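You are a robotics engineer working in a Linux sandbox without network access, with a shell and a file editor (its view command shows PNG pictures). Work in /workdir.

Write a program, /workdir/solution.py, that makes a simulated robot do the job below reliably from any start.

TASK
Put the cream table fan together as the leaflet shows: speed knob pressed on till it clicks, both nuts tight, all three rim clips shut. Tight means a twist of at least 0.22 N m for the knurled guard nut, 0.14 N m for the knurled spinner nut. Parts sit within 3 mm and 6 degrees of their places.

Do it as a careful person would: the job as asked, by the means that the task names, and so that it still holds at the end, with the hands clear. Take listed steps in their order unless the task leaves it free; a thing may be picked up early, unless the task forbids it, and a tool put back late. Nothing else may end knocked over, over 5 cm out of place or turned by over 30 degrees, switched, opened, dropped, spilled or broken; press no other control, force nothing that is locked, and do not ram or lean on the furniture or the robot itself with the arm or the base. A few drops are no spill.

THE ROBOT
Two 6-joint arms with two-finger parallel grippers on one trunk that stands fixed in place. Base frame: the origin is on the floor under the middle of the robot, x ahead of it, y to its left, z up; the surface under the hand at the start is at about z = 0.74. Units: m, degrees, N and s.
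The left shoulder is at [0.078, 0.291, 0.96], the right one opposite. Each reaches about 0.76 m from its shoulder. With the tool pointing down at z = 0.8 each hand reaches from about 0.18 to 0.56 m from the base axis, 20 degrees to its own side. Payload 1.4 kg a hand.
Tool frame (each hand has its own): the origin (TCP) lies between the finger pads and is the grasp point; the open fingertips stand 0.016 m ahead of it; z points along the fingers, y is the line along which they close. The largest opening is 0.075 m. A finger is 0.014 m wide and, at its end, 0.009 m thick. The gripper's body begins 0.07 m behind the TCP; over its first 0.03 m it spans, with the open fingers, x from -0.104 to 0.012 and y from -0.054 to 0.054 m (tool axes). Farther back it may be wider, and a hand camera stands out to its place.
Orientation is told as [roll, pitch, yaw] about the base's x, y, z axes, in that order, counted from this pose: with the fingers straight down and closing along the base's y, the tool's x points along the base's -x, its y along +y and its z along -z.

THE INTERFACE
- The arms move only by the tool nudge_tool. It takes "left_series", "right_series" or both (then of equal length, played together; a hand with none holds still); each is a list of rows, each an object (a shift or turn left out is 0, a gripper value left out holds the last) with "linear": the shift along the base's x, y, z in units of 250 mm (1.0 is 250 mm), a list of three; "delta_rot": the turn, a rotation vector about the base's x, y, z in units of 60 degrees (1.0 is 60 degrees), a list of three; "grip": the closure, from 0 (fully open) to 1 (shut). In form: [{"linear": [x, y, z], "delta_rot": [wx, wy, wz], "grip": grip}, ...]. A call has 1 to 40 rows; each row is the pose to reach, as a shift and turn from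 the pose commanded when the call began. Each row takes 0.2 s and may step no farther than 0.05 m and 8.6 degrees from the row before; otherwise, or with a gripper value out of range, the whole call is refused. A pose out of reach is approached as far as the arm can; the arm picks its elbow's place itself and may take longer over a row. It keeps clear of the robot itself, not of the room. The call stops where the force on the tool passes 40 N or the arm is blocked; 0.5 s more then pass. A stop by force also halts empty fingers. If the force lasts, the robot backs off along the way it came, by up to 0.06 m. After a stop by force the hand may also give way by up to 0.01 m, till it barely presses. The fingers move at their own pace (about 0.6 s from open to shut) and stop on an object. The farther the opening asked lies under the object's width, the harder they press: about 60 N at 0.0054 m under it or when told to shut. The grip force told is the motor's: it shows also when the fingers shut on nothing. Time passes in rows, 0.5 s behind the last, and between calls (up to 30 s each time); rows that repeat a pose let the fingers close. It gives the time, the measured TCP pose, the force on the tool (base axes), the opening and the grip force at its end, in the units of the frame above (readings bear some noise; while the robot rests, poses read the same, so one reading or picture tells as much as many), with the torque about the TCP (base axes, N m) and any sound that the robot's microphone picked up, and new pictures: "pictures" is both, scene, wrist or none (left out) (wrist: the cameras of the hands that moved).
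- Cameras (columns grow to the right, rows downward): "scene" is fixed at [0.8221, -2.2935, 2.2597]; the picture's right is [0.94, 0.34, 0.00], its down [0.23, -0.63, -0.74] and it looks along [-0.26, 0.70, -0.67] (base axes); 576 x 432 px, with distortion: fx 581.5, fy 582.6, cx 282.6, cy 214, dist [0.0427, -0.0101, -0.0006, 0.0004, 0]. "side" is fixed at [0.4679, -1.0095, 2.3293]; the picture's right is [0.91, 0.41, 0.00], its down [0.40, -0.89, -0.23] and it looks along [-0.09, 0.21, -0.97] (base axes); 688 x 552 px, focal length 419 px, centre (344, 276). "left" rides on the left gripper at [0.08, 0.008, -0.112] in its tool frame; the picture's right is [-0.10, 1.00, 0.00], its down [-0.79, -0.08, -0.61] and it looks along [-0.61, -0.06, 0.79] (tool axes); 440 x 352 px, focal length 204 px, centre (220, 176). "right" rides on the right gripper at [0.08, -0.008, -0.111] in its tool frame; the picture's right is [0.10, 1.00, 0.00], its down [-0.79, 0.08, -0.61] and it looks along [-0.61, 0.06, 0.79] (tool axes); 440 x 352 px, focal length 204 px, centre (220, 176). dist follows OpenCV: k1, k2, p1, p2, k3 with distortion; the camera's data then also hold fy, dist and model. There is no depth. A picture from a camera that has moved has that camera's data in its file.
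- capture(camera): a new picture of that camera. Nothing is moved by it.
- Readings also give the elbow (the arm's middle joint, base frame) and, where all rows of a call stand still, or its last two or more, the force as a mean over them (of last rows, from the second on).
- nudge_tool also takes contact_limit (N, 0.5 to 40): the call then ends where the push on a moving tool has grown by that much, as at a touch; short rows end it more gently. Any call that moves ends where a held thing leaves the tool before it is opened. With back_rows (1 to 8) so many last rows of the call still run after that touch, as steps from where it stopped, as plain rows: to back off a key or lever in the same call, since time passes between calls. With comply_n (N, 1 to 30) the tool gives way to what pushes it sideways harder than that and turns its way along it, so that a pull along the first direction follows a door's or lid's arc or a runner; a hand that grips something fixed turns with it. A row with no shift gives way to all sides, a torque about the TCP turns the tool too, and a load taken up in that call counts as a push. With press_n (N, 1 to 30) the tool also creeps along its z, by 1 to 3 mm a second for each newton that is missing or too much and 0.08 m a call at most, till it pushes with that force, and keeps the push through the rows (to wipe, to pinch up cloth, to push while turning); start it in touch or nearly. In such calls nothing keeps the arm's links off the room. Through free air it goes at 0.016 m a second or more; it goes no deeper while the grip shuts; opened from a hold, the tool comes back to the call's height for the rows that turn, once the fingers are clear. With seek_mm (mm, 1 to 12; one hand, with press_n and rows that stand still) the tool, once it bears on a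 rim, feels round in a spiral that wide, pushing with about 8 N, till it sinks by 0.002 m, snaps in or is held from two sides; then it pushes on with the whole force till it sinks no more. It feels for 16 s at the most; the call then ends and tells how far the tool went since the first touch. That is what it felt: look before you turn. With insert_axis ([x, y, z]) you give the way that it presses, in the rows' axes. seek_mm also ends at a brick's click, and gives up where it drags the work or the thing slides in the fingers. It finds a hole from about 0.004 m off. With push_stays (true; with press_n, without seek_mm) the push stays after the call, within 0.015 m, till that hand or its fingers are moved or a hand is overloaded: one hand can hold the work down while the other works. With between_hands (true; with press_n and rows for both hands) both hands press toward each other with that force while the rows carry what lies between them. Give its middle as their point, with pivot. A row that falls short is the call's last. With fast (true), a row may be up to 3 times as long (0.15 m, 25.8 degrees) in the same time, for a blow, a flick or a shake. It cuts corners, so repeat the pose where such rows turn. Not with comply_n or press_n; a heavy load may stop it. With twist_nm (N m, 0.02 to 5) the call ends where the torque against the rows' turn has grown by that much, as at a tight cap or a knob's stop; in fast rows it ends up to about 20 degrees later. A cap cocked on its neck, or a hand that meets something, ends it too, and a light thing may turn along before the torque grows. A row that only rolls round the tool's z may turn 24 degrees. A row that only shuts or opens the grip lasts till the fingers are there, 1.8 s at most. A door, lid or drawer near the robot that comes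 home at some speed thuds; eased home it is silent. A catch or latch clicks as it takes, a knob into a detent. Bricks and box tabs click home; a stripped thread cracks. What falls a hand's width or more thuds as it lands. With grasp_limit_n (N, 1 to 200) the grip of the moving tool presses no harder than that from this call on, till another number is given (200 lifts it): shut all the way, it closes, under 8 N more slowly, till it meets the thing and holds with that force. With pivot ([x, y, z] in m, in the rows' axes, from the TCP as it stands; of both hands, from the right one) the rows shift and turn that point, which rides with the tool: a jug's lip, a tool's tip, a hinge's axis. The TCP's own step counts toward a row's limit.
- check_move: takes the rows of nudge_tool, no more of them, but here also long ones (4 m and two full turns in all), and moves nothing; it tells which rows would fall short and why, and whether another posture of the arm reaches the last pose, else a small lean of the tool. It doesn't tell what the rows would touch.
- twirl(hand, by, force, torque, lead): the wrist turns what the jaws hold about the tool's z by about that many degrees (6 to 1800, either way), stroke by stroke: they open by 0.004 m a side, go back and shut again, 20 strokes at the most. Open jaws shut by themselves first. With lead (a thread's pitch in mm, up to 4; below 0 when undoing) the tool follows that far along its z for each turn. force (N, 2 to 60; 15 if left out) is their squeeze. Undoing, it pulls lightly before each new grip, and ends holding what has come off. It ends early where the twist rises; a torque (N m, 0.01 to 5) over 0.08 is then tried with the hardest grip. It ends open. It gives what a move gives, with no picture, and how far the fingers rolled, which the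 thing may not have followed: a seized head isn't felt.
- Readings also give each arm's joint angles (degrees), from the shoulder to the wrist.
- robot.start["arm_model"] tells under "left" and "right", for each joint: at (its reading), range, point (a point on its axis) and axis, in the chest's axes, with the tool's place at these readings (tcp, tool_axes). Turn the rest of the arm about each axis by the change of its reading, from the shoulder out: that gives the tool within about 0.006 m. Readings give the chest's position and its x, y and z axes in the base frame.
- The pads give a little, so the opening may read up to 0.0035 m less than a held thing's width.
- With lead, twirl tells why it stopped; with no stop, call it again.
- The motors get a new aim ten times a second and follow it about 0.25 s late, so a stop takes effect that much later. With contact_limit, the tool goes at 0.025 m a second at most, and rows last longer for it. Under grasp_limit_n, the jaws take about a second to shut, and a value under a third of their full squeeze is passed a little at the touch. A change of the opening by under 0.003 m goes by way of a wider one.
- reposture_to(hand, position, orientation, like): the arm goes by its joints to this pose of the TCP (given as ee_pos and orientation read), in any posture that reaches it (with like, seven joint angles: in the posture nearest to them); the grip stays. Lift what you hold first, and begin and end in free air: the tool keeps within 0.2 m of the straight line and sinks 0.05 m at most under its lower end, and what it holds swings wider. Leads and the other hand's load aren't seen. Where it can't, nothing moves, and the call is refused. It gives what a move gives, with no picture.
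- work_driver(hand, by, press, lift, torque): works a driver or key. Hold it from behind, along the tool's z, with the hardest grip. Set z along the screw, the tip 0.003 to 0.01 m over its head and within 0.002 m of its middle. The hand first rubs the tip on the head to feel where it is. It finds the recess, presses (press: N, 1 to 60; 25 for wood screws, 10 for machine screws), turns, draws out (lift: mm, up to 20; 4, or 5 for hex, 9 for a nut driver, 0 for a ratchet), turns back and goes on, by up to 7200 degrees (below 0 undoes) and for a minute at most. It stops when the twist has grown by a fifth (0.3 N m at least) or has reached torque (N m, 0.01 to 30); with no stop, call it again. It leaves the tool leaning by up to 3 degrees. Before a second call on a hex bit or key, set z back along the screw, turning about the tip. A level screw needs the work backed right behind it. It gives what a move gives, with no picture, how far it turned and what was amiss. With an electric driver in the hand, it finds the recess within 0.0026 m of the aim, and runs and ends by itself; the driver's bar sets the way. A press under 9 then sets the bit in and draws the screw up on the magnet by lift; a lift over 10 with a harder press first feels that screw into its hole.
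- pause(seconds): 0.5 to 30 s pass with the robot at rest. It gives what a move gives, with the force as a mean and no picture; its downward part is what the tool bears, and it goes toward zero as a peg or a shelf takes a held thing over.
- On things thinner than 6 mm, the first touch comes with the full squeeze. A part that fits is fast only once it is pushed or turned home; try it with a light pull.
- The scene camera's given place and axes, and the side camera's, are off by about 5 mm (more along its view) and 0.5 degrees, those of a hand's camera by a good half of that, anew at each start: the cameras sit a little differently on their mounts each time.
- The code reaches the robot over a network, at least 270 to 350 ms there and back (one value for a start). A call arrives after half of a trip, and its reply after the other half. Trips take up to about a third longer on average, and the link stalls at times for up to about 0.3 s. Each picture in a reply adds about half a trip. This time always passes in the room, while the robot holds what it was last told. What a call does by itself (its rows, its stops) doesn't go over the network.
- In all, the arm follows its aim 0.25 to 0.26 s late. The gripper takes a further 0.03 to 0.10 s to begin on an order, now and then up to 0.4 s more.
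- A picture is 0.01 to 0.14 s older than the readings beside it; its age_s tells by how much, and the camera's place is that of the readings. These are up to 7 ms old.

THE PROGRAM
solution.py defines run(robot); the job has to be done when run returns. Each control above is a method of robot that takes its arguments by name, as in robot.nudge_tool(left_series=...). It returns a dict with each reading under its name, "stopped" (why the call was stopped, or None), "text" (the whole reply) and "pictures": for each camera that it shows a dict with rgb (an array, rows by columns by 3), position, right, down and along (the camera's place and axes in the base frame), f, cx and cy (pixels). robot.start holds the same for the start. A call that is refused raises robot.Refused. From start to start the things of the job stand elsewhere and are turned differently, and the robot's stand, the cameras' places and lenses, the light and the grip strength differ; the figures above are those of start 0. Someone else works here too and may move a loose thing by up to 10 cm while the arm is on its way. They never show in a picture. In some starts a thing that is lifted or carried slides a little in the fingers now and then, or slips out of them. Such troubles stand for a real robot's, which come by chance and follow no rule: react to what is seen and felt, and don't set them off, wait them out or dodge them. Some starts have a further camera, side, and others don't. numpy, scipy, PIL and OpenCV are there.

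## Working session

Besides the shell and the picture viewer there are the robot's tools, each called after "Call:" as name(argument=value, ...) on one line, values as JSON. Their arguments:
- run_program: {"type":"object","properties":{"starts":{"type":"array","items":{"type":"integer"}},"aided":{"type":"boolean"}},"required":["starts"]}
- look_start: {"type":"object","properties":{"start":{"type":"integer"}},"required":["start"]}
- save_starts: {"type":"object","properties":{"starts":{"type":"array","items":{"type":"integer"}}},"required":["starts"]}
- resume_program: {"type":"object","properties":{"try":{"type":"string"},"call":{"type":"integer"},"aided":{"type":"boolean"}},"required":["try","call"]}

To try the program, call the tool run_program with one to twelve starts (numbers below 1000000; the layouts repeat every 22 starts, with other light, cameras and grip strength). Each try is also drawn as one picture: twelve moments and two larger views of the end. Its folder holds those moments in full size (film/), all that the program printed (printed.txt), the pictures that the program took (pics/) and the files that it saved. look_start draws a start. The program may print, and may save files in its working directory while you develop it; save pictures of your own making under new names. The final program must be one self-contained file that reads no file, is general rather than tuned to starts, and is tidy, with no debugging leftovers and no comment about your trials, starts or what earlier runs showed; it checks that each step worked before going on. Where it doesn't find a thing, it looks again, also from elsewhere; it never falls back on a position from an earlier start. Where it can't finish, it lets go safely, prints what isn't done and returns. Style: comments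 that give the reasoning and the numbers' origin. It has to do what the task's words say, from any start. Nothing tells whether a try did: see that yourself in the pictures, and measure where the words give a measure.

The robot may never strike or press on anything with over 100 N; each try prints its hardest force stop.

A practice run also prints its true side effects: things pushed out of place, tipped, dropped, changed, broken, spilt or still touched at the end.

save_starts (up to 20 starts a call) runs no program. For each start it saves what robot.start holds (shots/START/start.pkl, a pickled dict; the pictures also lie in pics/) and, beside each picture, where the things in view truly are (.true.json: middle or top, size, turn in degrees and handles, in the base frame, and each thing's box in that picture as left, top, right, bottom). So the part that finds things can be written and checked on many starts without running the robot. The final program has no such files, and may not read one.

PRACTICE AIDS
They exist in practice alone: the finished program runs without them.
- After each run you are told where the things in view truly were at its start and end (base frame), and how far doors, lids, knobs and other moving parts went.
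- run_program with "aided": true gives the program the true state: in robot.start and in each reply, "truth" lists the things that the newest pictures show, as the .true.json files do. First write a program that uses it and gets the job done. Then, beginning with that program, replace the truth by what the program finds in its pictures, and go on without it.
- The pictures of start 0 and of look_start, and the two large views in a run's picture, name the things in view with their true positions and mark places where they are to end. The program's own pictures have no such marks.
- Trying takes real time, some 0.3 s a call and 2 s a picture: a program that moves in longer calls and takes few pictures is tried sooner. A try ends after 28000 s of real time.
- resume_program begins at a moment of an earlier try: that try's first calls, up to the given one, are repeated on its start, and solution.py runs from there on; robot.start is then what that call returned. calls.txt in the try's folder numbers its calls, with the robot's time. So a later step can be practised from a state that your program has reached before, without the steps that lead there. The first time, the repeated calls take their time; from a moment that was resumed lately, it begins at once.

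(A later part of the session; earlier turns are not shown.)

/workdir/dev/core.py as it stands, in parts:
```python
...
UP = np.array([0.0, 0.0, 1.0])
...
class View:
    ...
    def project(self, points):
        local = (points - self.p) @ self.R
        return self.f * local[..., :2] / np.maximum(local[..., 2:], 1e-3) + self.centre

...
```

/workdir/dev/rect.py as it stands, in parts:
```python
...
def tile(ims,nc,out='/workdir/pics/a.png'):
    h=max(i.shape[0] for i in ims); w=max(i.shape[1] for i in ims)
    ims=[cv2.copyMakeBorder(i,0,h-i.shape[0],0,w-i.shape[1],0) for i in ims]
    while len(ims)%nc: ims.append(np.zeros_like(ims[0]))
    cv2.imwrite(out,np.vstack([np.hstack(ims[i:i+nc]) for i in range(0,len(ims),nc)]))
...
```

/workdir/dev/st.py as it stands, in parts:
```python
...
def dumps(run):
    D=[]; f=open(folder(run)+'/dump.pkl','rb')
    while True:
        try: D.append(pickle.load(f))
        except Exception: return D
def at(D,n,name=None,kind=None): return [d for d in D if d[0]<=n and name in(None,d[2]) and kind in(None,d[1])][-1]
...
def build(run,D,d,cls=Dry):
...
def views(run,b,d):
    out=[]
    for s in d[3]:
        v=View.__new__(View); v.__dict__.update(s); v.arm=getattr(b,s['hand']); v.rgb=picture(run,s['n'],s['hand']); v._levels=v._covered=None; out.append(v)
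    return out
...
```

```bash
cd /workdir; cat dev/pic.py; cat dev/tr.sh; ls runs/034_start137 | head -20; ls runs/034_start137/pics | head -200 | tr '\n' ' '; dev/tr.sh 034_start137 85 135 170
```

```text
"pic.py ncol scale run:call[:hand] ...: tiles the pictures of calls (turned upright) into pics/a.png"
import sys; sys.path.insert(0,'/workdir/dev')
from again import *
ims=[]
Ls={}
for a in sys.argv[3:]:
    run,n=a.split(':')[:2]; n=int(n); L=Ls.setdefault(run,None) or log(run); Ls[run]=L
    k=numbers(run)[sum(bool(x[2]['pictures']) for x in L[:n])]
    for c in L[n][2]['pictures']:
        if len(a.split(':'))>2 and c!=a.split(':')[2]: continue
        im=cv2.imread(folder(run)+f'/pics/{k}_{c}.png')
        if c in('left','right'): im=im[::-1,::-1]
        im=cv2.resize(im,None,fx=float(sys.argv[2]),fy=float(sys.argv[2]),interpolation=cv2.INTER_CUBIC)
        cv2.putText(im,a,(4,14),0,0.45,(0,255,255),1); ims.append(im)
tile(ims,int(sys.argv[1]))
#!/bin/bash
# tr.sh run from to [width]
awk -v a=$2 -v b=$3 '$1>=a && $1<=b' /workdir/runs/$1*/trace.txt | grep -v "  fit \| go(" | sed 's/  */ /g; s/\[ /[/g' | cut -c1-${4:-200}
calls.txt
clutter.npy
dump.pkl
film
film.png
log.pkl
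pics
printed.txt
solution.py
trace.txt
000_left.json 000_left.png 000_right.json 000_right.png 000_scene.json 000_scene.png 000_side.json 000_side.png 003_left.json 003_left.png 006_left.json 006_left.png 009_left.json 009_left.png 011_left.json 011_left.png 014_left.json 014_left.png 016_left.json 016_left.png 019_left.json 019_left.png 021_left.json 021_left.png 024_left.json 024_left.png 026_left.json 026_left.png 029_left.json 029_left.png 031_left.json 031_left.png 034_left.json 034_left.png 036_left.json 036_left.png 039_left.json 039_left.png 041_left.json 041_left.png 043_left.json 043_left.png 047_right.json 047_right.png 050_right.json 050_right.png 052_right.json 052_right.png 055_right.json 055_right.png 057_right.json 057_right.png 060_right.json 060_right.png 062_right.json 062_right.png 065_right.json 065_right.png 067_right.json 067_right.png 070_right.json 070_right.png 072_right.json 072_right.png 075_right.json 075_right.png 078_right.json 078_right.png 080_right.json 080_right.png 082_right.json 082_right.png 085_right.json 085_right.png 087_right.json 087_right.png 089_right.json 089_right.png 095_left.json 095_left.png 098_left.json 098_left.png 102_left.json 102_left.png 106_scene.json 106_scene.png 111_left.json 111_left.png 116_left.json 116_left.png 122_right.json 122_right.png 126_right.json 126_right.png 134_left.json 134_left.png 136_left.json 136_left.png 140_left.json 140_left.png 144_left.json 144_left.png 145_right.json 145_right.png 148_left.json 148_left.png 149_right.json 149_right.png 156_left.json 156_left.png 158_right.json 158_right.png 165_left.json 165_left.png 166_right.json 166_right.png 177_left.json 177_left.png 178_right.json 178_right.png 183_scene.json 183_scene.png 200_left.json 200_left.png 202_left.json 202_left.png 204_left.json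 204_left.png 209_left.json 209_left.png 215_left.json 215_left.png 216_right.json 216_right.png 219_left.json 219_left.png 220_right.json 220_right.png 231_left.json 231_left.png 232_right.json 232_right.png 242_left.json 242_left.png 243_right.json 243_right.png 255_left.json 255_left.png 256_right.json 256_right.png 258_left.json 258_left.png 259_right.json 259_right.png 261_scene.json 261_scene.png 272_right.json 272_right.png 273_scene.json 273_scene.png 277_left.json 277_left.png 280_left.json 280_left.png 286_right.json 286_right.png 290_right.json 290_right.png 294_left.json 294_left.png 296_left.json 296_left.png 298_left.json 298_left.png 300_left.json 300_left.png 303_left.json 303_left.png 305_left.json 305_left.png 307_left.json 307_left.png 309_left.json 309_left.png 311_left.json 311_left.png 313_left.json 313_left.png 315_left.json 315_left.png 317_left.json 317_left.png 320_left.json 320_left.png 322_left.json 322_left.png 324_left.json 324_left.png 326_left.json 326_left.png  85 184 !! left stopped in row 12 (left hand): the held thing left the tool; the commanded pose is now the measured one | heard: thud | stopped in row 12 (left hand): the
 85 184 XX go the speed knob has slipped out of the fingers
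 85 184 XX bring the speed knob has slipped out of the fingers
 85 184 XX put_on the speed knob has slipped out of the fingers
 85 184 XX fit_knob the speed knob has slipped out of the fingers
 86 184 TRUTH speed knob fresh [0.449, 0.066, 0.749] z [0.74, 0.758] yaw -34.0 tilt 180 from fan [-30.7 87.1 9. ]
 86 184 clear_hands()
 87 188 find_again(speed knob)
 89 195 watch(left,[0.45 -0.036 0.74 ],f,(0.25,0.31),(speed knob)) -> True 
 93 205 watch(left,[0.45 -0.036 0.74 ],f,(0.25,0.31),(speed knob)) -> True 
 98 219 watch(right,[0.45 -0.036 0.74 ],f,(0.25,0.31),(speed knob)) -> True 
 102 228 watch(right,[0.45 -0.036 0.74 ],f,(0.25,0.31),(speed knob)) -> True 
 105 234 locate(speed knob,(v,v,v,v)) -> True [450.2 56. 740.8] y0.0 t0.0 
 105 234 fit_knob()
 105 234 put_on(speed knob,[0. -0.098 0.024],None,0.03,0.009,0.003)
 105 234 fetch(speed knob,{},None)
 105 234 pick(speed knob,Plan(1.62 left row8 way25 turn170))
 106 236 grip(left,0.0506,30) -> {} w50.5 F0.1 
 109 242 refit(speed knob,(v),(0.004,0.004,0.001,0,0,3),(8,6,4,3,2,1.5)) -> True [451.4 55.9 740.6] y0.0 t0.0 err[1.5 -2.6 0.6] tt180 
 109 242 confirm(speed knob,(v)) -> None [451.4 55.9 740.6] y0.0 t0.0 err[1.5 -2.6 0.6] tt180 
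 111 245 refit(speed knob,(v),(0.002,0.002,0.001,0,0,3),(8,6,4,3,2,1.5)) -> True [451.4 55.8 740.5] y0.0 t0.0 err[1.5 -2.7 0.5] tt180 
 111 245 confirm(speed knob,(v),0.002) -> None [451.4 55.8 740.5] y0.0 t0.0 err[1.5 -2.7 0.5] tt180 
 112 249 settle(left,[0.454 0.063 0.76 ],.) -> 0.0008675 
 113 251 grip(left,0) -> {} w25.2 F58.2 
 115 252 track_load(left,(v)) -> None [448.4 53.8 777.5] y0.0 t1.4 err[1.4 -4.7 0.5] tt180 | on fan [-29.6 82.8 37.5] true [-33.1 85.3 37. ] y4 
 115 252 = -> Plan(1.62 left row8 way25 turn170) 
 115 252 bring(left,([0. -0.098 0.024],.),0.03,0.013)
 117 266 watch(right,[0.36 -0.106 0.777],f) -> True 
 119 266 track_fan((v,v)) -> None [420.9 -31.2 741. ] y-38.1 t0.0 err[0.8 -2.2 1. ] y0.1 tt0 
 119 266 track_load(left,(v,v)) -> None [360.3 -105.8 797.4] y132.2 t0.8 err[1. -2.2 0.4] tt178 | on fan [-1.6 -96.1 56.4] true [-1.4 -96.2 57. ] y136 
 120 271 settle(left,[0.355 -0.111 0.813],.) -> 0.001829 
 121 273 align(left,([0. -0.098 0.024],.),0.013,True)
 123 273 track_fan((v,v)) -> None [420.7 -31.7 741.2] y-38.2 t0.0 err[0.6 -2.8 1.2] y0.1 tt0 
 123 273 track_load(left,(v,v)) -> None [360. -108.5 778.5] y132.0 t0.1 err[1.7 -1.9 0.5] tt179 | on fan [-0.2 -97.8 37.3] true [-0.4 -99.2 38. ] y136 
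 123 273 = -> True cpu4
 123 273 lower(left,([0. -0.098 0.024],.),0.009)
 124 276 feel_in(left,([0.354 -0.111 0.786],.),([0.001 0. -0.004],.))
 125 282 = -> 0.00906 
 125 282 lift_off(left,[0. -0.098 0.024],0.013)
 126 284 = -> True 
 128 291 settle(left,[0.354 -0.111 0.796],.) -> 0.0006496 
 128 291 align(left,([0. -0.098 0.024],.),0.013,True)
 130 291 track_fan((v,v)) -> None [420.6 -31.3 741. ] y-38.1 t0.0 err[0.5 -2.4 1. ] y0.2 tt0 
 130 291 track_load(left,(v,v)) -> None [360.5 -107.7 777.8] y131.9 t0.3 err[2.1 -1.2 -0.2] tt179 | on fan [-0.2 -97.2 36.8] true [-0.4 -99.2 38. ] y135 
 130 291 lower(left,([0. -0.098 0.024],.),0.009)
 131 294 feel_in(left,([0.354 -0.111 0.786],.),([-0. -0. -0.004],.))
 132 300 = -> 0.009275 
 132 300 lift_off(left,[0. -0.098 0.024],0.013)
 133 302 = -> True 
 135 309 settle(left,[0.354 -0.111 0.796],.) -> 0.000479 
 135 309 align(left,([0. -0.098 0.024],.),0.013,True)
```

```bash
cd /workdir; export OMP_NUM_THREADS=1 OPENBLAS_NUM_THREADS=1; dev/tr.sh 034_start137 74 85 170; cat > /tmp/k1.py <<'E'
import sys; sys.path.insert(0,'/workdir/dev')
from st import *
run='034_start137'; D=dumps(run); ims=[]
for n in (77,79,83,109,111,115):
    try: d=at(D,n,'speed knob','fit')
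    except Exception as e: print(e); continue
    b=build(run,D,d); v=views(run,b,d)[0]; c=v.project(d[5][0][0]+0.009*UP).astype(int)
    im=v.rgb[max(c[1]-40,0):c[1]+40,max(c[0]-40,0):c[0]+40][::-1,::-1,::-1]; im=cv2.resize(im,(400,400),interpolation=cv2.INTER_CUBIC); cv2.putText(im,str(d[0]),(4,14),0,0.5,(0,255,255),1); ims.append(im)
tile(ims,3)
E
python3 /tmp/k1.py
```

```text
 74 161 grip(left,0.0506,30) -> {} w51.1 F0.0 
 77 167 refit(speed knob,(v),(0.004,0.004,0.001,0,0,3),(8,6,4,3,2,1.5)) -> True [504.7 58.1 739.9] y0.0 t0.0 err[1.7 -2.2 -0.1] tt0 
 77 167 confirm(speed knob,(v)) -> None [504.7 58.1 739.9] y0.0 t0.0 err[1.7 -2.2 -0.1] tt0 
 79 170 refit(speed knob,(v),(0.002,0.002,0.001,0,0,3),(8,6,4,3,2,1.5)) -> True [504.9 58.3 740. ] y0.0 t0.0 err[2. -2.1 -0. ] tt0 
 79 170 confirm(speed knob,(v),0.002) -> None [504.9 58.3 740. ] y0.0 t0.0 err[2. -2.1 -0. ] tt0 
 80 174 settle(left,[0.506 0.065 0.76 ],.) -> 0.001213 
 81 175 grip(left,0) -> {} w25.5 F58.0 
 83 177 track_load(left,(v)) -> None [503.1 58.7 776.8] y-0.1 t0.5 err[2.2 -1.7 0.8] tt1 
 83 177 = -> Plan(1.79 left row8 way26 turn160) 
 83 177 bring(left,([0. -0.098 0.024],.),0.03,0.013)
 85 184 !! left stopped in row 12 (left hand): the held thing left the tool; the commanded pose is now the measured one | heard: thud | stopped in row 12 (left hand): the
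 85 184 XX go the speed knob has slipped out of the fingers
 85 184 XX bring the speed knob has slipped out of the fingers
 85 184 XX put_on the speed knob has slipped out of the fingers
 85 184 XX fit_knob the speed knob has slipped out of the fingers
```

View /workdir/pics/a.png

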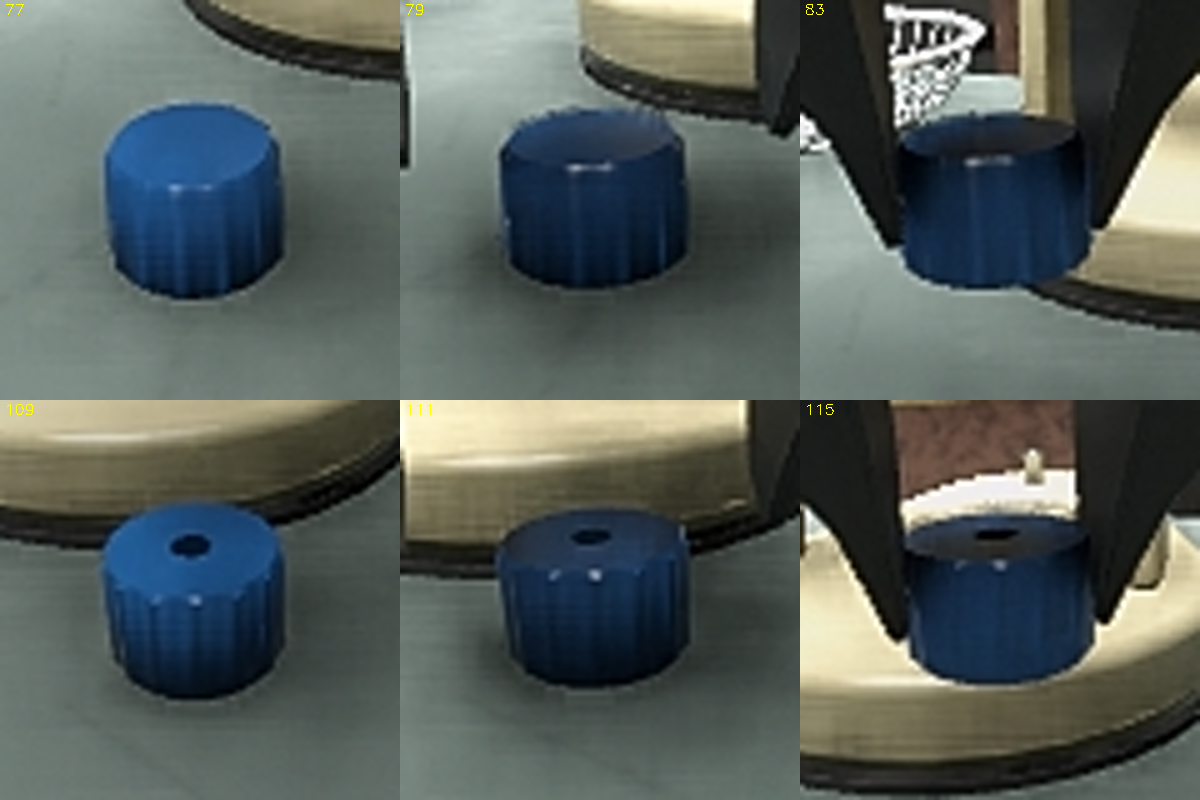

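```bash
cd /workdir/runs; grep -l "left the tool\|slipped" */printed.txt */trace.txt 2>/dev/null; for r in $(grep -l "left the tool\|has slipped" */trace.txt | cut -d/ -f1); do echo "== $r"; n=$(grep -m1 "left the tool\|has slipped" $r/trace.txt | awk '{print $1}'); awk -v a=$((n-9)) -v b=$((n+2)) '$1>=a && $1<=b' $r/trace.txt | grep "grip(\|left the tool\|TRUTH\|track_load\|bring\|set_down" | sed 's/  */ /g' | cut -c1-170; done; ls -d 03[0-4]_* | wc -l; ls -d 03[0-4]_* | tr '\n' ' '
```

```text
019_start1/printed.txt
027_start1/printed.txt
028_start31/printed.txt
032_start130/printed.txt
034_start137/printed.txt
027_start1/trace.txt
028_start31/trace.txt
032_start130/trace.txt
034_start137/trace.txt
== 027_start1
 375 898 grip(left,0,40) -> {} w43.7 F34.1 
 377 900 track_load(left,(v)) -> None [441.4 120.6 782.4] y-9.6 t0.7 err[-1.1 -2.8 1.4] tt1 
 377 900 bring(left,([0. 0. 0.151],.),0.0638,0.0163)
 379 906 !! left stopped in row 13 (left hand): the held thing left the tool; the commanded pose is now the measured one | heard: thud | stopped in row 13 (left hand): th
 379 906 XX bring the guard nut has slipped out of the fingers
== 028_start31
 635 1515 track_load(right,(v,v)) -> None [492.3 -94.2 951.2] y67.9 t2.8 err[-0.3 -2.7 7.2] y-39.9 tt3 | on fan [ -1.9 -6.5 209.7] true [ -3.2 -4.7 204. ] y37 
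 638 1518 track_load(right,(v,v)) -> None [499.1 -91. 965.4] y69.4 t0.6 err[ 0.5 -2.5 1.4] y-40.4 tt1 | on fan [ 0. 1. 223.7] true [ -1.5 1.8 224. ] y39 
 640 1522 !! right stopped in row 6 (right hand): the held thing left the tool; the commanded pose is now the measured one | stopped in row 6 (right hand): the held thing
 640 1522 XX bring the front guard has slipped out of the fingers
== 032_start130
 367 956 grip(right,0,50) -> {} w42.7 F52.9 
 371 966 grip(right,0.0562) -> {} w56.9 F0.1 
 374 974 grip(right,0,30) -> {} w6.5 F41.9 
 375 976 !! right stopped in row 4 (right hand): the held thing left the tool; the commanded pose is now the measured one | stopped in row 4 (right hand): the held thing 
 375 976 XX go the right hand was stopped in row 4 (right hand): the held thing left the tool; the commanded pose is now the measured one
 375 976 XX touch the right hand was stopped in row 4 (right hand): the held thing left the tool; the commanded pose is now the measured one
 375 976 XX drag the right hand was stopped in row 4 (right hand): the held thing left the tool; the commanded pose is now the measured one
 375 976 XX fit_propeller the right hand was stopped in row 4 (right hand): the held thing left the tool; the commanded pose is now the measured one
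== 034_start137
 81 175 grip(left,0) -> {} w25.5 F58.0 
 83 177 track_load(left,(v)) -> None [503.1 58.7 776.8] y-0.1 t0.5 err[ 2.2 -1.7 0.8] tt1 
 83 177 bring(left,([ 0. -0.098 0.024],.),0.03,0.013)
 85 184 !! left stopped in row 12 (left hand): the held thing left the tool; the commanded pose is now the measured one | heard: thud | stopped in row 12 (left hand): the
 85 184 XX bring the speed knob has slipped out of the fingers
 86 184 TRUTH speed knob fresh [0.449, 0.066, 0.749] z [0.74, 0.758] yaw -34.0 tilt 180 from fan [-30.7 87.1 9. ]
49
030_start66 030_start69 030_start70 030_start71 030_start73 030_start75 030_start76 030_start77 030_start79 030_start84 030_start86 030_start87 031_start101 031_start102 031_start103 031_start104 031_start105 031_start106 031_start107 031_start108 031_start109 031_start86 031_start87 031_start98 032_start114 032_start120 032_start121 032_start123 032_start124 032_start125 032_start126 032_start127 032_start128 032_start129 032_start130 032_start131 033_start131 034_start1 034_start128 034_start131 034_start134 034_start135 034_start137 034_start138 034_start139 034_start140 034_start144 034_start22 034_start31 
```

```bash
cd /workdir; cat /tmp/a3.py; dev/tr.sh 034_start131 0 170 200 | grep "!!\|XX"
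```

```text
import sys; sys.path.insert(0,'/workdir/dev')
from st import *
np.set_printoptions(linewidth=200,suppress=True,precision=3)
run=sys.argv[1]; L=LOG(run); b=Dry(Start(run))
arm=getattr(b,sys.argv[4]); h=arm.name
arm.note(L[0][2]); aim=arm.read
for n,(name,kw,r) in enumerate(L):
    if name!='nudge_tool': continue
    if h+'_series' not in kw:
        if int(sys.argv[2])<=n<=int(sys.argv[3]): print(n,'other',r['clock'],r[h+'_joint angles'],r[h+'_wrist_force'])
        continue
    rows=kw[h+'_series']
    P=aim[0]+0.25*np.array([x['linear'] for x in rows]); R=turn(np.radians(60*np.array([x['delta_rot'] for x in rows])))@aim[1]
    aim=P[-1],R[-1]
    arm.note(r)
    if int(sys.argv[2])<=n<=int(sys.argv[3]):
        print(n,r['clock'],'elbow cmd',np.degrees(arm.told.solve(P,R)[:,2]).round(1),'got',r[h+'_joint angles'],r[h+'_wrist_force'],r[h+'_torque'],r[h+'_elbow'])
    if r['stopped']: aim=arm.read
 115 255 !! left None | heard: snap F [1.6, -0.3, 4.8] T [0.0, -0.04, 0.04]
 166 364 !! right stopped in row 3 (right hand): the force on the tool passed its limit at 40 N (the readings are from after the stop); the commanded pose is now the measured one | stops so far: 1, th
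 167 366 !! right stopped in row 7 (right hand): the force on the tool passed its limit at 40 N (the readings are from after the stop); the commanded pose is now the measured one | stops so far: 2, th
 167 366 XX pick the fingers do not get round the guard nut
 167 366 XX fetch the fingers do not get round the guard nut
 167 366 XX fit_guard_nut the fingers do not get round the guard nut
 169 369 !! right None | stops so far: 2, the hardest at 40 N F [-2.5, -3.9, -0.7] T [0.06, -0.03, -0.02]
 170 375 !! right None | stops so far: 2, the hardest at 40 N F [1.2, 0.9, 0.6] T [-0.04, -0.02, 0.0]
```

```bash
cd /workdir; export OMP_NUM_THREADS=1 OPENBLAS_NUM_THREADS=1; cat runs/034_start131/printed.txt; grep "!!\|XX" runs/034_start131/trace.txt | grep -v "None | stops so far\|heard" | cut -c1-150 | head -50; python3 /tmp/a3.py 034_start131 155 172 right | cut -c1-260
```

```text
fit_guard_nut: the fingers do not get round the guard nut
fit_propeller: the right hand was stopped in row 19 (right hand): the arm was blocked; the commanded pose is now the measured one
fit_propeller: the propeller is not where it was
fit_propeller: the right hand was stopped in row 17 (right hand): the arm was blocked; the commanded pose is now the measured one
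ended early: lost
calls 438 clock 1112.1 real 1331 cpu 79
 166   364       !! right stopped in row 3 (right hand): the force on the tool passed its limit at 40 N (the readings are from after the stop); the co
 167   366       !! right stopped in row 7 (right hand): the force on the tool passed its limit at 40 N (the readings are from after the stop); the co
 167   366     XX pick the fingers do not get round the guard nut
 167   366   XX fetch the fingers do not get round the guard nut
 167   366 XX fit_guard_nut the fingers do not get round the guard nut
 385   981   !! left stopped in row 15 (left hand): the torque grew by the amount asked; the commanded pose is now the measured one | stops so far: 2,
 394  1006   !! left stopped in row 12 (left hand): the torque grew by the amount asked; the commanded pose is now the measured one | stops so far: 2,
 402  1025         !! right stopped in row 19 (right hand): the arm was blocked; the commanded pose is now the measured one | stops so far: 3, the har
 402  1025         XX go the right hand was stopped in row 19 (right hand): the arm was blocked; the commanded pose is now the measured one
 402  1025       XX pick the right hand was stopped in row 19 (right hand): the arm was blocked; the commanded pose is now the measured one
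 402  1025     XX fetch the right hand was stopped in row 19 (right hand): the arm was blocked; the commanded pose is now the measured one
 402  1025   XX put_on the right hand was stopped in row 19 (right hand): the arm was blocked; the commanded pose is now the measured one
 402  1025 XX fit_propeller the right hand was stopped in row 19 (right hand): the arm was blocked; the commanded pose is now the measured one
 406  1038         !! right stopped in row 20 (right hand): the arm was blocked (hand on something outside); the commanded pose is now the measured on
 408  1039         XX confirm the propeller is not where it was
 408  1039       XX pick the propeller is not where it was
 408  1039     XX fetch the propeller is not where it was
 408  1039   XX put_on the propeller is not where it was
 408  1039 XX fit_propeller the propeller is not where it was
 421  1074   !! right stopped in row 17 (right hand): the arm was blocked; the commanded pose is now the measured one | stops so far: 5, the hardest a
 421  1074   XX go the right hand was stopped in row 17 (right hand): the arm was blocked; the commanded pose is now the measured one
 421  1074   XX watch the right hand was stopped in row 17 (right hand): the arm was blocked; the commanded pose is now the measured one
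 421  1074 XX find_again the right hand was stopped in row 17 (right hand): the arm was blocked; the commanded pose is now the measured one
 437  1112   !! right stopped in row 6 (right hand): the force on the tool passed its limit at 40 N (the readings are from after the stop); the comman
 437  1112   XX go the right hand was stopped in row 6 (right hand): the force on the tool passed its limit at 40 N (the readings are from after the s
 437  1112   XX watch the right hand was stopped in row 6 (right hand): the force on the tool passed its limit at 40 N (the readings are from after th
 437  1112 XX find_again the right hand was stopped in row 6 (right hand): the force on the tool passed its limit at 40 N (the readings are from after
156 other 346.6 [29.0, -8.1, 0.0, 120.8, 27.8, 93.6, 94.2] [-0.5, 0.7, 0.7]
157 348.0 elbow cmd [120.4 120.4] got [29.0, -8.2, 0.0, 120.8, 27.8, 93.6, 94.2] [-0.3, 0.5, -0.1] [-0.01, -0.03, 0.01] [0.0439, -0.3126, 1.2198]
158 353.3 elbow cmd [115.  103.3  97.5  93.5  89.4  85.3  81.2  77.   72.7  68.4  64.   59.6  55.3  52.4  49.6  46.8  44.   41.2  39.8  39.8] got [49.6, 68.0, 0.0, 40.8, 26.4, 96.5, 6.6] [-2.6, -3.0, -0.7] [0.04, -0.02, -0.02] [0.2315, -0.0977, 1.0574]
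159 354.7 elbow cmd [40.4 40.9 40.9] got [49.7, 68.7, 0.0, 41.2, 25.6, 96.6, 6.6] [1.9, 1.9, 0.8] [0.06, 0.02, -0.02] [0.2299, -0.0989, 1.0539]
161 357.5 elbow cmd [40.9 40.7 38.9 37.  34.7 33.5 33.5] got [50.0, 75.2, 0.0, 34.6, 25.6, 96.7, 6.8] [-4.1, -5.2, 0.8] [-0.05, -0.02, -0.03] [0.2376, -0.0907, 1.0256]
163 359.0 elbow cmd [33.5] got [50.0, 75.2, 0.0, 33.7, 25.6, 96.7, 6.9] [-3.2, -4.0, 0.2] [0.03, -0.04, 0.02] [0.2376, -0.0907, 1.0256]
165 362.8 elbow cmd [32.2 29.1 27.5 27.1 26.7 26.4 26.9 27.3 27.7 28.  28.2 28.2] got [50.1, 76.7, 0.0, 32.6, 26.3, 96.3, 7.3] [-7.6, -10.7, 4.7] [0.05, 0.19, 0.05] [0.2422, -0.0895, 1.0214]
166 364.3 elbow cmd [27.4 25.6 23.5 20.8 20.  19.  17.8 17.9 19.1 20.  20.7 21.4 21.6 21.6] got [50.0, 75.1, 0.0, 34.6, 24.5, 96.1, 7.4] [-1.0, -2.3, 2.4] [0.05, 0.15, 0.09] [0.2373, -0.0882, 1.0264]
167 366.4 elbow cmd [32.1 28.  27.6 27.2 26.9 27.4 27.8 28.1 28.5 28.6 28.6] got [49.9, 74.0, 0.0, 35.4, 22.2, 96.3, 7.4] [3.3, 4.6, -1.1] [-0.03, 0.03, 0.01] [0.2364, -0.0885, 1.0304]
169 369.0 elbow cmd [34.8 32.5 31.  31. ] got [49.9, 71.8, 0.0, 31.1, 29.8, 96.3, 7.3] [-2.5, -3.9, -0.7] [0.06, -0.03, -0.02] [0.2355, -0.093, 1.0397]
170 374.8 elbow cmd [ 33.   37.   41.1  44.8  47.3  49.8  52.3  54.9  57.5  60.2  62.8  65.5  68.3  71.1  74.   77.   80.1  83.2  86.4  89.8  93.2  96.8 100.5 102.4 102.4] got [-16.7, -16.2, 0.0, 100.8, 64.1, 90.7, -3.3] [1.2, 0.9, 0.6] [-0.04, -0.02, 0.0] [0.
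171 other 378.6 [-16.8, -16.2, 0.0, 100.8, 64.1, 90.7, -3.3] [0.9, -0.1, 0.5]
```

```bash
cd /workdir; export OMP_NUM_THREADS=1 OPENBLAS_NUM_THREADS=1; cat runs/033_start131/printed.txt | head -40; python3 /tmp/a3.py 034_start131 395 438 right | cut -c1-330; python3 /tmp/a3.py 034_start131 36 72 right | sed 's/elbow cmd \[.* \([0-9.]*\) *\] got/cmd \1 got/' | cut -c1-150
```

```text
start 1008.0 [-17.2, -16.3, 0.0, 102.2, 62.2, 90.3, -3.6] [0.2, 0.3, 0.2] [-0.01, 0.02, 0.03] None
401 1013.3 [18.8, 66.5, 0.0, 48.5, 13.6, 99.1, 7.8] [-0.8, -0.1, 0.2] [-0.03, 0.01, 0.02] stopped in row 19 (right hand): the arm was blocked; the commanded pose is now the measured one
   1014.6 [18.8, 66.5, 0.0, 48.5, 13.6, 99.1, 7.8] [-0.2, -0.6, -0.5] [0.01, 0.03, 0.01] None
   1016.0 [18.8, 66.5, 0.0, 48.4, 13.6, 99.1, 7.8] [-1.1, -0.2, -0.1] [0.01, 0.01, 0.03] None
   1017.3 [18.8, 66.4, 0.0, 48.4, 13.6, 99.1, 7.8] [-0.5, 0.0, 0.2] [-0.05, 0.03, 0.01] None
   1018.6 [18.8, 66.4, 0.0, 48.4, 13.6, 99.1, 7.8] [-0.9, -0.8, 0.1] [-0.02, 0.03, -0.01] None
402 1020.0 [18.9, 66.6, 0.0, 48.2, 12.3, 99.1, 7.8] [0.6, -0.6, 0.1] [0.01, 0.0, 0.02] None
   1021.4 [18.9, 66.6, 0.0, 48.2, 12.3, 99.1, 7.8] [0.7, -0.3, 0.2] [-0.04, 0.04, 0.0] None
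   1022.7 [18.9, 66.6, 0.0, 48.2, 12.3, 99.1, 7.8] [1.1, 0.5, 0.6] [0.01, 0.03, -0.02] None
   1024.1 [18.8, 66.6, 0.0, 48.2, 12.3, 99.1, 7.8] [0.3, 0.2, 0.5] [-0.01, 0.0, 0.01] None
   1025.4 [18.8, 66.6, 0.0, 48.2, 12.3, 99.1, 7.8] [0.0, -0.6, -0.5] [0.01, 0.02, 0.0] None
404 1027.9 [19.1, 74.9, 0.0, 40.2, 11.5, 99.5, 8.1] [-6.3, -2.1, 0.5] [0.03, -0.06, 0.03] None
   1029.2 [19.1, 74.9, 0.0, 39.6, 11.8, 99.5, 8.1] [-4.3, -2.5, 0.6] [0.0, -0.04, 0.03] None
   1030.5 [19.1, 74.9, 0.0, 39.6, 11.8, 99.5, 8.1] [-5.4, -2.2, -0.1] [0.01, -0.06, 0.04] None
   1031.9 [19.1, 74.9, 0.0, 39.6, 11.8, 99.5, 8.1] [-5.4, -2.0, 0.0] [0.03, -0.03, 0.03] None
   1033.2 [19.1, 74.9, 0.0, 39.5, 11.8, 99.5, 8.1] [-4.9, -2.5, 0.3] [0.03, -0.09, 0.02] None
407 1035.1 [18.9, 70.4, 0.0, 38.4, 18.4, 99.4, 8.1] [-3.2, -1.0, 1.2] [0.01, -0.04, -0.03] None
   1036.4 [18.9, 70.4, 0.0, 38.4, 18.4, 99.4, 8.1] [-1.3, -0.8, -0.2] [0.0, -0.03, 0.02] None
   1037.8 [18.9, 70.4, 0.0, 38.4, 18.4, 99.4, 8.1] [-2.0, -0.7, -0.3] [-0.01, 0.01, 0.02] None
   1039.1 [18.9, 70.4, 0.0, 38.4, 18.4, 99.4, 8.1] [-2.4, -0.6, -0.1] [0.0, 0.0, -0.03] None
   1040.5 [18.9, 70.4, 0.0, 38.4, 18.4, 99.4, 8.1] [-2.0, -0.8, 0.6] [0.0, -0.03, 0.02] None
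408 1045.1 [-17.9, -15.9, 0.0, 103.8, 62.7, 90.3, -5.1] [1.5, -0.5, 2.6] [0.04, 0.04, 0.0] None
   1046.5 [-17.9, -15.9, 0.0, 103.9, 62.2, 90.3, -5.1] [1.7, 0.4, 2.2] [-0.01, 0.03, 0.0] None
   1047.8 [-17.9, -15.9, 0.0, 104.3, 62.2, 90.3, -5.1] [0.8, 0.3, 2.2] [-0.02, 0.01, 0.0] None
   1049.2 [-17.9, -15.9, 0.0, 104.3, 62.2, 90.3, -5.1] [1.4, -0.1, 2.0] [-0.03, 0.02, 0.02] None
   1050.5 [-17.9, -15.9, 0.0, 104.4, 62.2, 90.3, -5.1] [0.7, -0.6, 0.9] [0.02, 0.05, -0.01] None
395 other 1007.0 [-16.7, -16.1, 0.0, 100.5, 64.2, 90.9, -3.6] [0.1, -0.3, 0.0]
396 other 1008.5 [-16.7, -16.1, 0.0, 100.5, 64.2, 90.9, -3.6] [0.5, 0.2, -0.7]
397 other 1010.3 [-16.7, -16.1, 0.0, 100.5, 64.2, 90.9, -3.6] [0.0, -0.5, 0.4]
399 other 1013.0 [-16.7, -16.1, 0.0, 100.5, 64.2, 90.9, -3.6] [0.3, 0.0, -0.9]
400 other 1017.9 [-16.7, -16.2, 0.0, 100.5, 64.2, 90.9, -3.6] [0.5, -0.2, 0.1]
401 1019.1 elbow cmd [102.4 102.4] got [-16.7, -16.1, 0.0, 100.5, 64.2, 90.9, -3.6] [-0.2, 0.2, -0.3] [0.01, -0.01, 0.02] [0.011, -0.2868, 1.216]
402 1024.7 elbow cmd [98.7 95.3 91.9 88.5 85.2 82.  78.8 75.7 72.6 69.5 66.2 62.8 59.4 56.  52.7 49.2 45.9 44.1 44.1] got [18.8, 67.6, 0.0, 46.5, 16.4, 99.3, 7.5] [-5.5, -1.4, -0.8] [0.03, 0.02, -0.03] [0.3096, -0.2163, 1.0586]
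404 1027.1 elbow cmd [47.3 48.4 49.1 49.3 49.3] got [15.8, 62.4, 0.0, 46.8, 18.3, 97.5, 5.2] [-0.1, 0.8, -0.1] [-0.02, -0.03, -0.01] [0.3044, -0.2295, 1.0807]
405 1031.6 elbow cmd [ 50.7  53.8  56.9  60.1  63.3  66.5  69.7  72.9  76.2  79.5  82.9  86.3  89.8  93.3  96.9 100.5 102.4 102.4] got [-14.9, -16.0, 0.0, 96.5, 63.4, 91.3, -1.5] [1.7, 0.6, 1.0] [-0.02, -0.02, 0.0] [0.005, -0.2838, 1.2165]
406 1037.7 elbow cmd [99.3 94.  90.1 86.4 82.7 79.  75.4 71.8 68.3 64.8 61.6 59.2 56.9 54.5 52.2 49.9 47.6 45.3 44.1 44.1] got [19.1, 68.5, 0.0, 41.6, 12.8, 99.9, 8.0] [-4.0, -1.7, -1.2] [-0.02, -0.07, -0.01] [0.3128, -0.213, 1.0549]
407 1039.1 elbow cmd [43.3 45.  45. ] got [19.0, 66.6, 0.0, 43.4, 12.0, 99.2, 8.1] [-4.7, -1.4, 0.1] [-0.06, -0.04, 0.02] [0.309, -0.2152, 1.0615]
410 1045.5 elbow cmd [ 44.8  46.8  50.1  53.3  56.6  59.8  63.1  66.4  69.6  72.9  76.2  79.5  82.9  86.3  89.8  93.3  96.9 100.5 102.4 102.4] got [-15.7, -15.8, 0.0, 95.6, 64.4, 90.4, -2.0] [1.0, -0.9, 2.3] [-0.05, -0.01, -0.01] [0.0121, -0.286, 1.212]
411 1047.1 elbow cmd [ 99.6  99.6 102.4 102.4] got [-15.8, -16.4, 0.0, 97.6, 64.1, 90.3, -1.9] [1.6, 1.5, 2.2] [-0.03, 0.05, -0.04] [0.0091, -0.2827, 1.2126]
412 other 1053.9 [-15.8, -16.4, 0.0, 97.6, 64.1, 90.4, -1.9] [1.4, 1.0, 0.7]
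413 other 1055.8 [-15.8, -16.4, 0.0, 97.6, 64.1, 90.4, -1.9] [0.8, -0.6, 0.1]
415 other 1058.2 [-15.8, -16.4, 0.0, 97.7, 64.1, 90.4, -1.9] [0.9, 0.5, 0.3]
416 other 1060.5 [-15.8, -16.4, 0.0, 97.7, 64.1, 90.4, -1.9] [-0.1, 0.2, 0.0]
417 other 1062.2 [-15.8, -16.4, 0.0, 97.7, 64.1, 90.4, -1.9] [0.8, 0.3, 1.3]
419 other 1064.4 [-15.8, -16.4, 0.0, 97.7, 64.1, 90.4, -1.9] [1.1, 0.5, 1.0]
420 other 1069.3 [-15.8, -16.4, 0.0, 97.7, 64.1, 90.4, -1.9] [0.1, 0.9, 0.7]
421 1074.3 elbow cmd [98.9 94.1 90.3 86.6 83.  79.5 76.1 72.7 69.4 66.1 62.9 59.7 56.6 53.5 50.4 48.8 48.8] got [8.9, 59.9, 0.0, 41.6, 37.4, 63.5, -61.6] [-1.7, -0.9, -1.1] [-0.02, -0.02, 0.0] [0.3051, -0.2633, 1.0891]
423 1078.9 elbow cmd [ 43.6  47.7  51.8  55.9  60.1  64.3  68.5  72.8  77.1  81.5  86.   90.5  95.2 100.  102.4 102.4] got [-15.5, -16.2, 0.0, 97.1, 67.2, 91.9, -3.2] [0.6, -1.0, 1.6] [0.02, 0.0, 0.0] [0.0084, -0.284, 1.2129]
424 other 1085.2 [-15.7, -16.2, 0.0, 98.0, 65.8, 91.8, -3.3] [-0.2, -0.9, 0.7]
425 other 1087.1 [-15.7, -16.2, 0.0, 98.1, 65.8, 91.8, -3.3] [0.2, -0.5, 1.4]
427 other 1089.6 [-15.8, -16.2, 0.0, 98.1, 65.8, 91.8, -3.3] [1.2, -0.1, 1.4]
428 other 1091.9 [-15.7, -16.2, 0.0, 98.1, 65.7, 91.8, -3.3] [0.5, 0.0, 1.6]
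429 other 1093.5 [-15.7, -16.2, 0.0, 98.2, 65.7, 91.8, -3.3] [0.8, -0.4, 1.2]
431 other 1096.1 [-15.7, -16.2, 0.0, 98.2, 65.7, 91.8, -3.3] [0.6, -0.3, 1.0]
432 other 1101.0 [-15.7, -16.2, 0.0, 98.2, 65.7, 91.8, -3.3] [0.1, 0.9, 2.0]
433 1105.6 elbow cmd [97.5 93.6 89.9 86.3 82.8 79.4 76.  72.6 69.4 66.1 62.9 59.7 56.6 53.5 50.4 48.8 48.8] got [9.5, 56.4, 0.0, 50.1, 33.6, 66.4, -61.9] [-5.1, -1.4, -2.0] [-0.01, -0.05, -0.05] [0.2982, -0.2586, 1.1049]
434 1107.0 elbow cmd [49.2 49.5 49.5] got [10.5, 57.1, 0.0, 49.4, 33.1, 66.7, -61.7] [0.6, 0.2, -1.1] [0.03, -0.01, -0.01] [0.2959, -0.2538, 1.1019]
436 1109.6 elbow cmd [49.2 48.5 48.  48. ] got [10.4, 56.1, 0.0, 47.1, 35.5, 66.7, -61.7] [3.3, 0.8, -0.3] [-0.01, 0.01, 0.0] [0.2942, -0.2586, 1.1114]
437 1112.1 elbow cmd [45.1 39.2 33.2 27.1 24.1 24.1] got [16.6, 66.8, 0.0, 38.5, 47.0, 84.8, -37.3] [-4.6, -1.2, -2.0] [-0.02, -0.02, -0.02] [0.3145, -0.2224, 1.0618]
36 other 65.4 [-20.7, -17.3, 0.0, 105.0, 69.4, 88.1, -5.2] [-0.5, -0.2, -0.4]
37 67.8 cmd 96.5 got [25.1, -0.5, 0.0, 96.7, 79.0, 90.0, 1.0] [-0.2, -0.5, 0.4] [-0.03, -0.03, -0.02] [0.0733, -0.2946, 1.2227]
39 71.2 cmd 96.1 got [30.9, -1.2, 0.0, 96.0, 78.4, 89.2, 60.5] [-0.3, -0.1, 0.5] [-0.01, -0.01, 0.08] [0.0702, -0.2935, 1.2264]
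41 76.0 cmd 96.1 got [21.2, -1.5, 0.0, 96.1, 78.4, 90.9, -60.9] [0.4, 0.6, 0.2] [0.03, 0.03, 0.01] [0.0743, -0.2933, 1.224]
43 79.8 cmd 78.6 got [7.9, 13.1, 0.0, 78.8, 71.7, 90.1, -0.4] [-1.7, 0.2, -0.6] [0.0, 0.02, -0.04] [0.1391, -0.2906, 1.2165]
45 83.0 cmd 78.1 got [1.1, 15.4, 0.0, 77.9, 58.5, 82.3, 39.8] [-1.7, 0.0, -0.5] [-0.02, -0.03, 0.02] [0.1491, -0.2946, 1.2153]
47 87.6 cmd 67.1 got [33.8, 23.3, 0.0, 67.3, 58.8, 98.2, -35.7] [0.0, -0.2, -0.8] [0.03, 0.04, 0.0] [0.1619, -0.2317, 1.2012]
49 90.4 cmd 70.5 got [35.1, 18.7, 0.0, 70.0, 69.8, 90.3, -0.5] [1.2, 1.3, 1.2] [-0.05, 0.01, 0.0] [0.1456, -0.2424, 1.2102]
51 93.4 cmd 81.7 got [34.8, 10.2, 0.0, 81.4, 68.6, 73.2, -40.3] [0.2, 1.0, 1.2] [0.0, -0.01, -0.03] [0.1163, -0.2623, 1.2221]
53 98.0 cmd 77.6 got [28.5, 12.8, 0.0, 77.6, 70.9, 108.3, 45.3] [-0.1, 0.0, 0.7] [-0.02, 0.05, 0.02] [0.1278, -0.2632, 1.217]
55 101.1 cmd 114.3 got [24.9, -21.8, 0.0, 113.9, 52.0, 90.2, 0.2] [1.1, 0.7, 1.5] [-0.04, 0.02, 0.0] [-0.0092, -0.333, 1.2046]
57 104.3 cmd 72.7 got [21.9, 19.1, 0.0, 73.0, 45.9, 89.6, -0.6] [-0.5, -0.4, -0.9] [-0.01, 0.01, 0.0] [0.1582, -0.26, 1.2075]
59 109.1 cmd 102.4 got [20.1, -7.2, 0.0, 102.1, 64.1, 79.8, -105.9] [-0.1, -0.1, 0.2] [-0.03, -0.02, -0.01] [0.0476, -0.3032, 1.2202]
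61 116.6 cmd  got [22.4, -11.6, 0.0, 106.1, 64.8, 99.9, 105.5] [1.2, -0.1, 1.0] [0.02, 0.03, 0.03] [0.0276, -0.3116, 1.2182]
63 119.8 cmd 75.8 got [13.4, 13.1, 0.0, 76.3, 77.1, 103.9, 50.0] [-1.5, -0.6, -0.8] [0.04, -0.02, 0.03] [0.1378, -0.282, 1.2181]
65 122.2 cmd 81.7 got [0.5, 9.8, 0.0, 80.9, 74.3, 98.1, 27.5] [3.3, 0.1, 0.8] [0.0, 0.04, -0.04] [0.124, -0.3017, 1.2197]
67 124.5 cmd 99.3 got [6.2, -5.0, 0.0, 99.5, 70.1, 100.8, 34.8] [1.1, -0.3, 1.1] [0.03, 0.04, 0.03] [0.059, -0.3013, 1.2229]
69 127.0 cmd  got [-9.4, -3.4, 0.0, 97.4, 70.7, 90.3, 0.1] [1.3, -1.0, 0.2] [-0.01, 0.01, 0.02] [0.0681, -0.3003, 1.2228]
71 129.1 cmd 104.8 got [-20.4, -17.0, 0.0, 105.1, 69.4, 88.1, -5.3] [0.3, 0.2, 1.0] [-0.02, 0.01, -0.03] [0.0052, -0.2824, 1.2107]
72 160.8 cmd 102.4 got [-17.0, -16.7, 0.0, 102.2, 62.8, 90.6, -3.1] [-0.5, 0.7, -0.9] [0.01, 0.0, 0.01] [0.0082, -0.2858, 1.2127]
```

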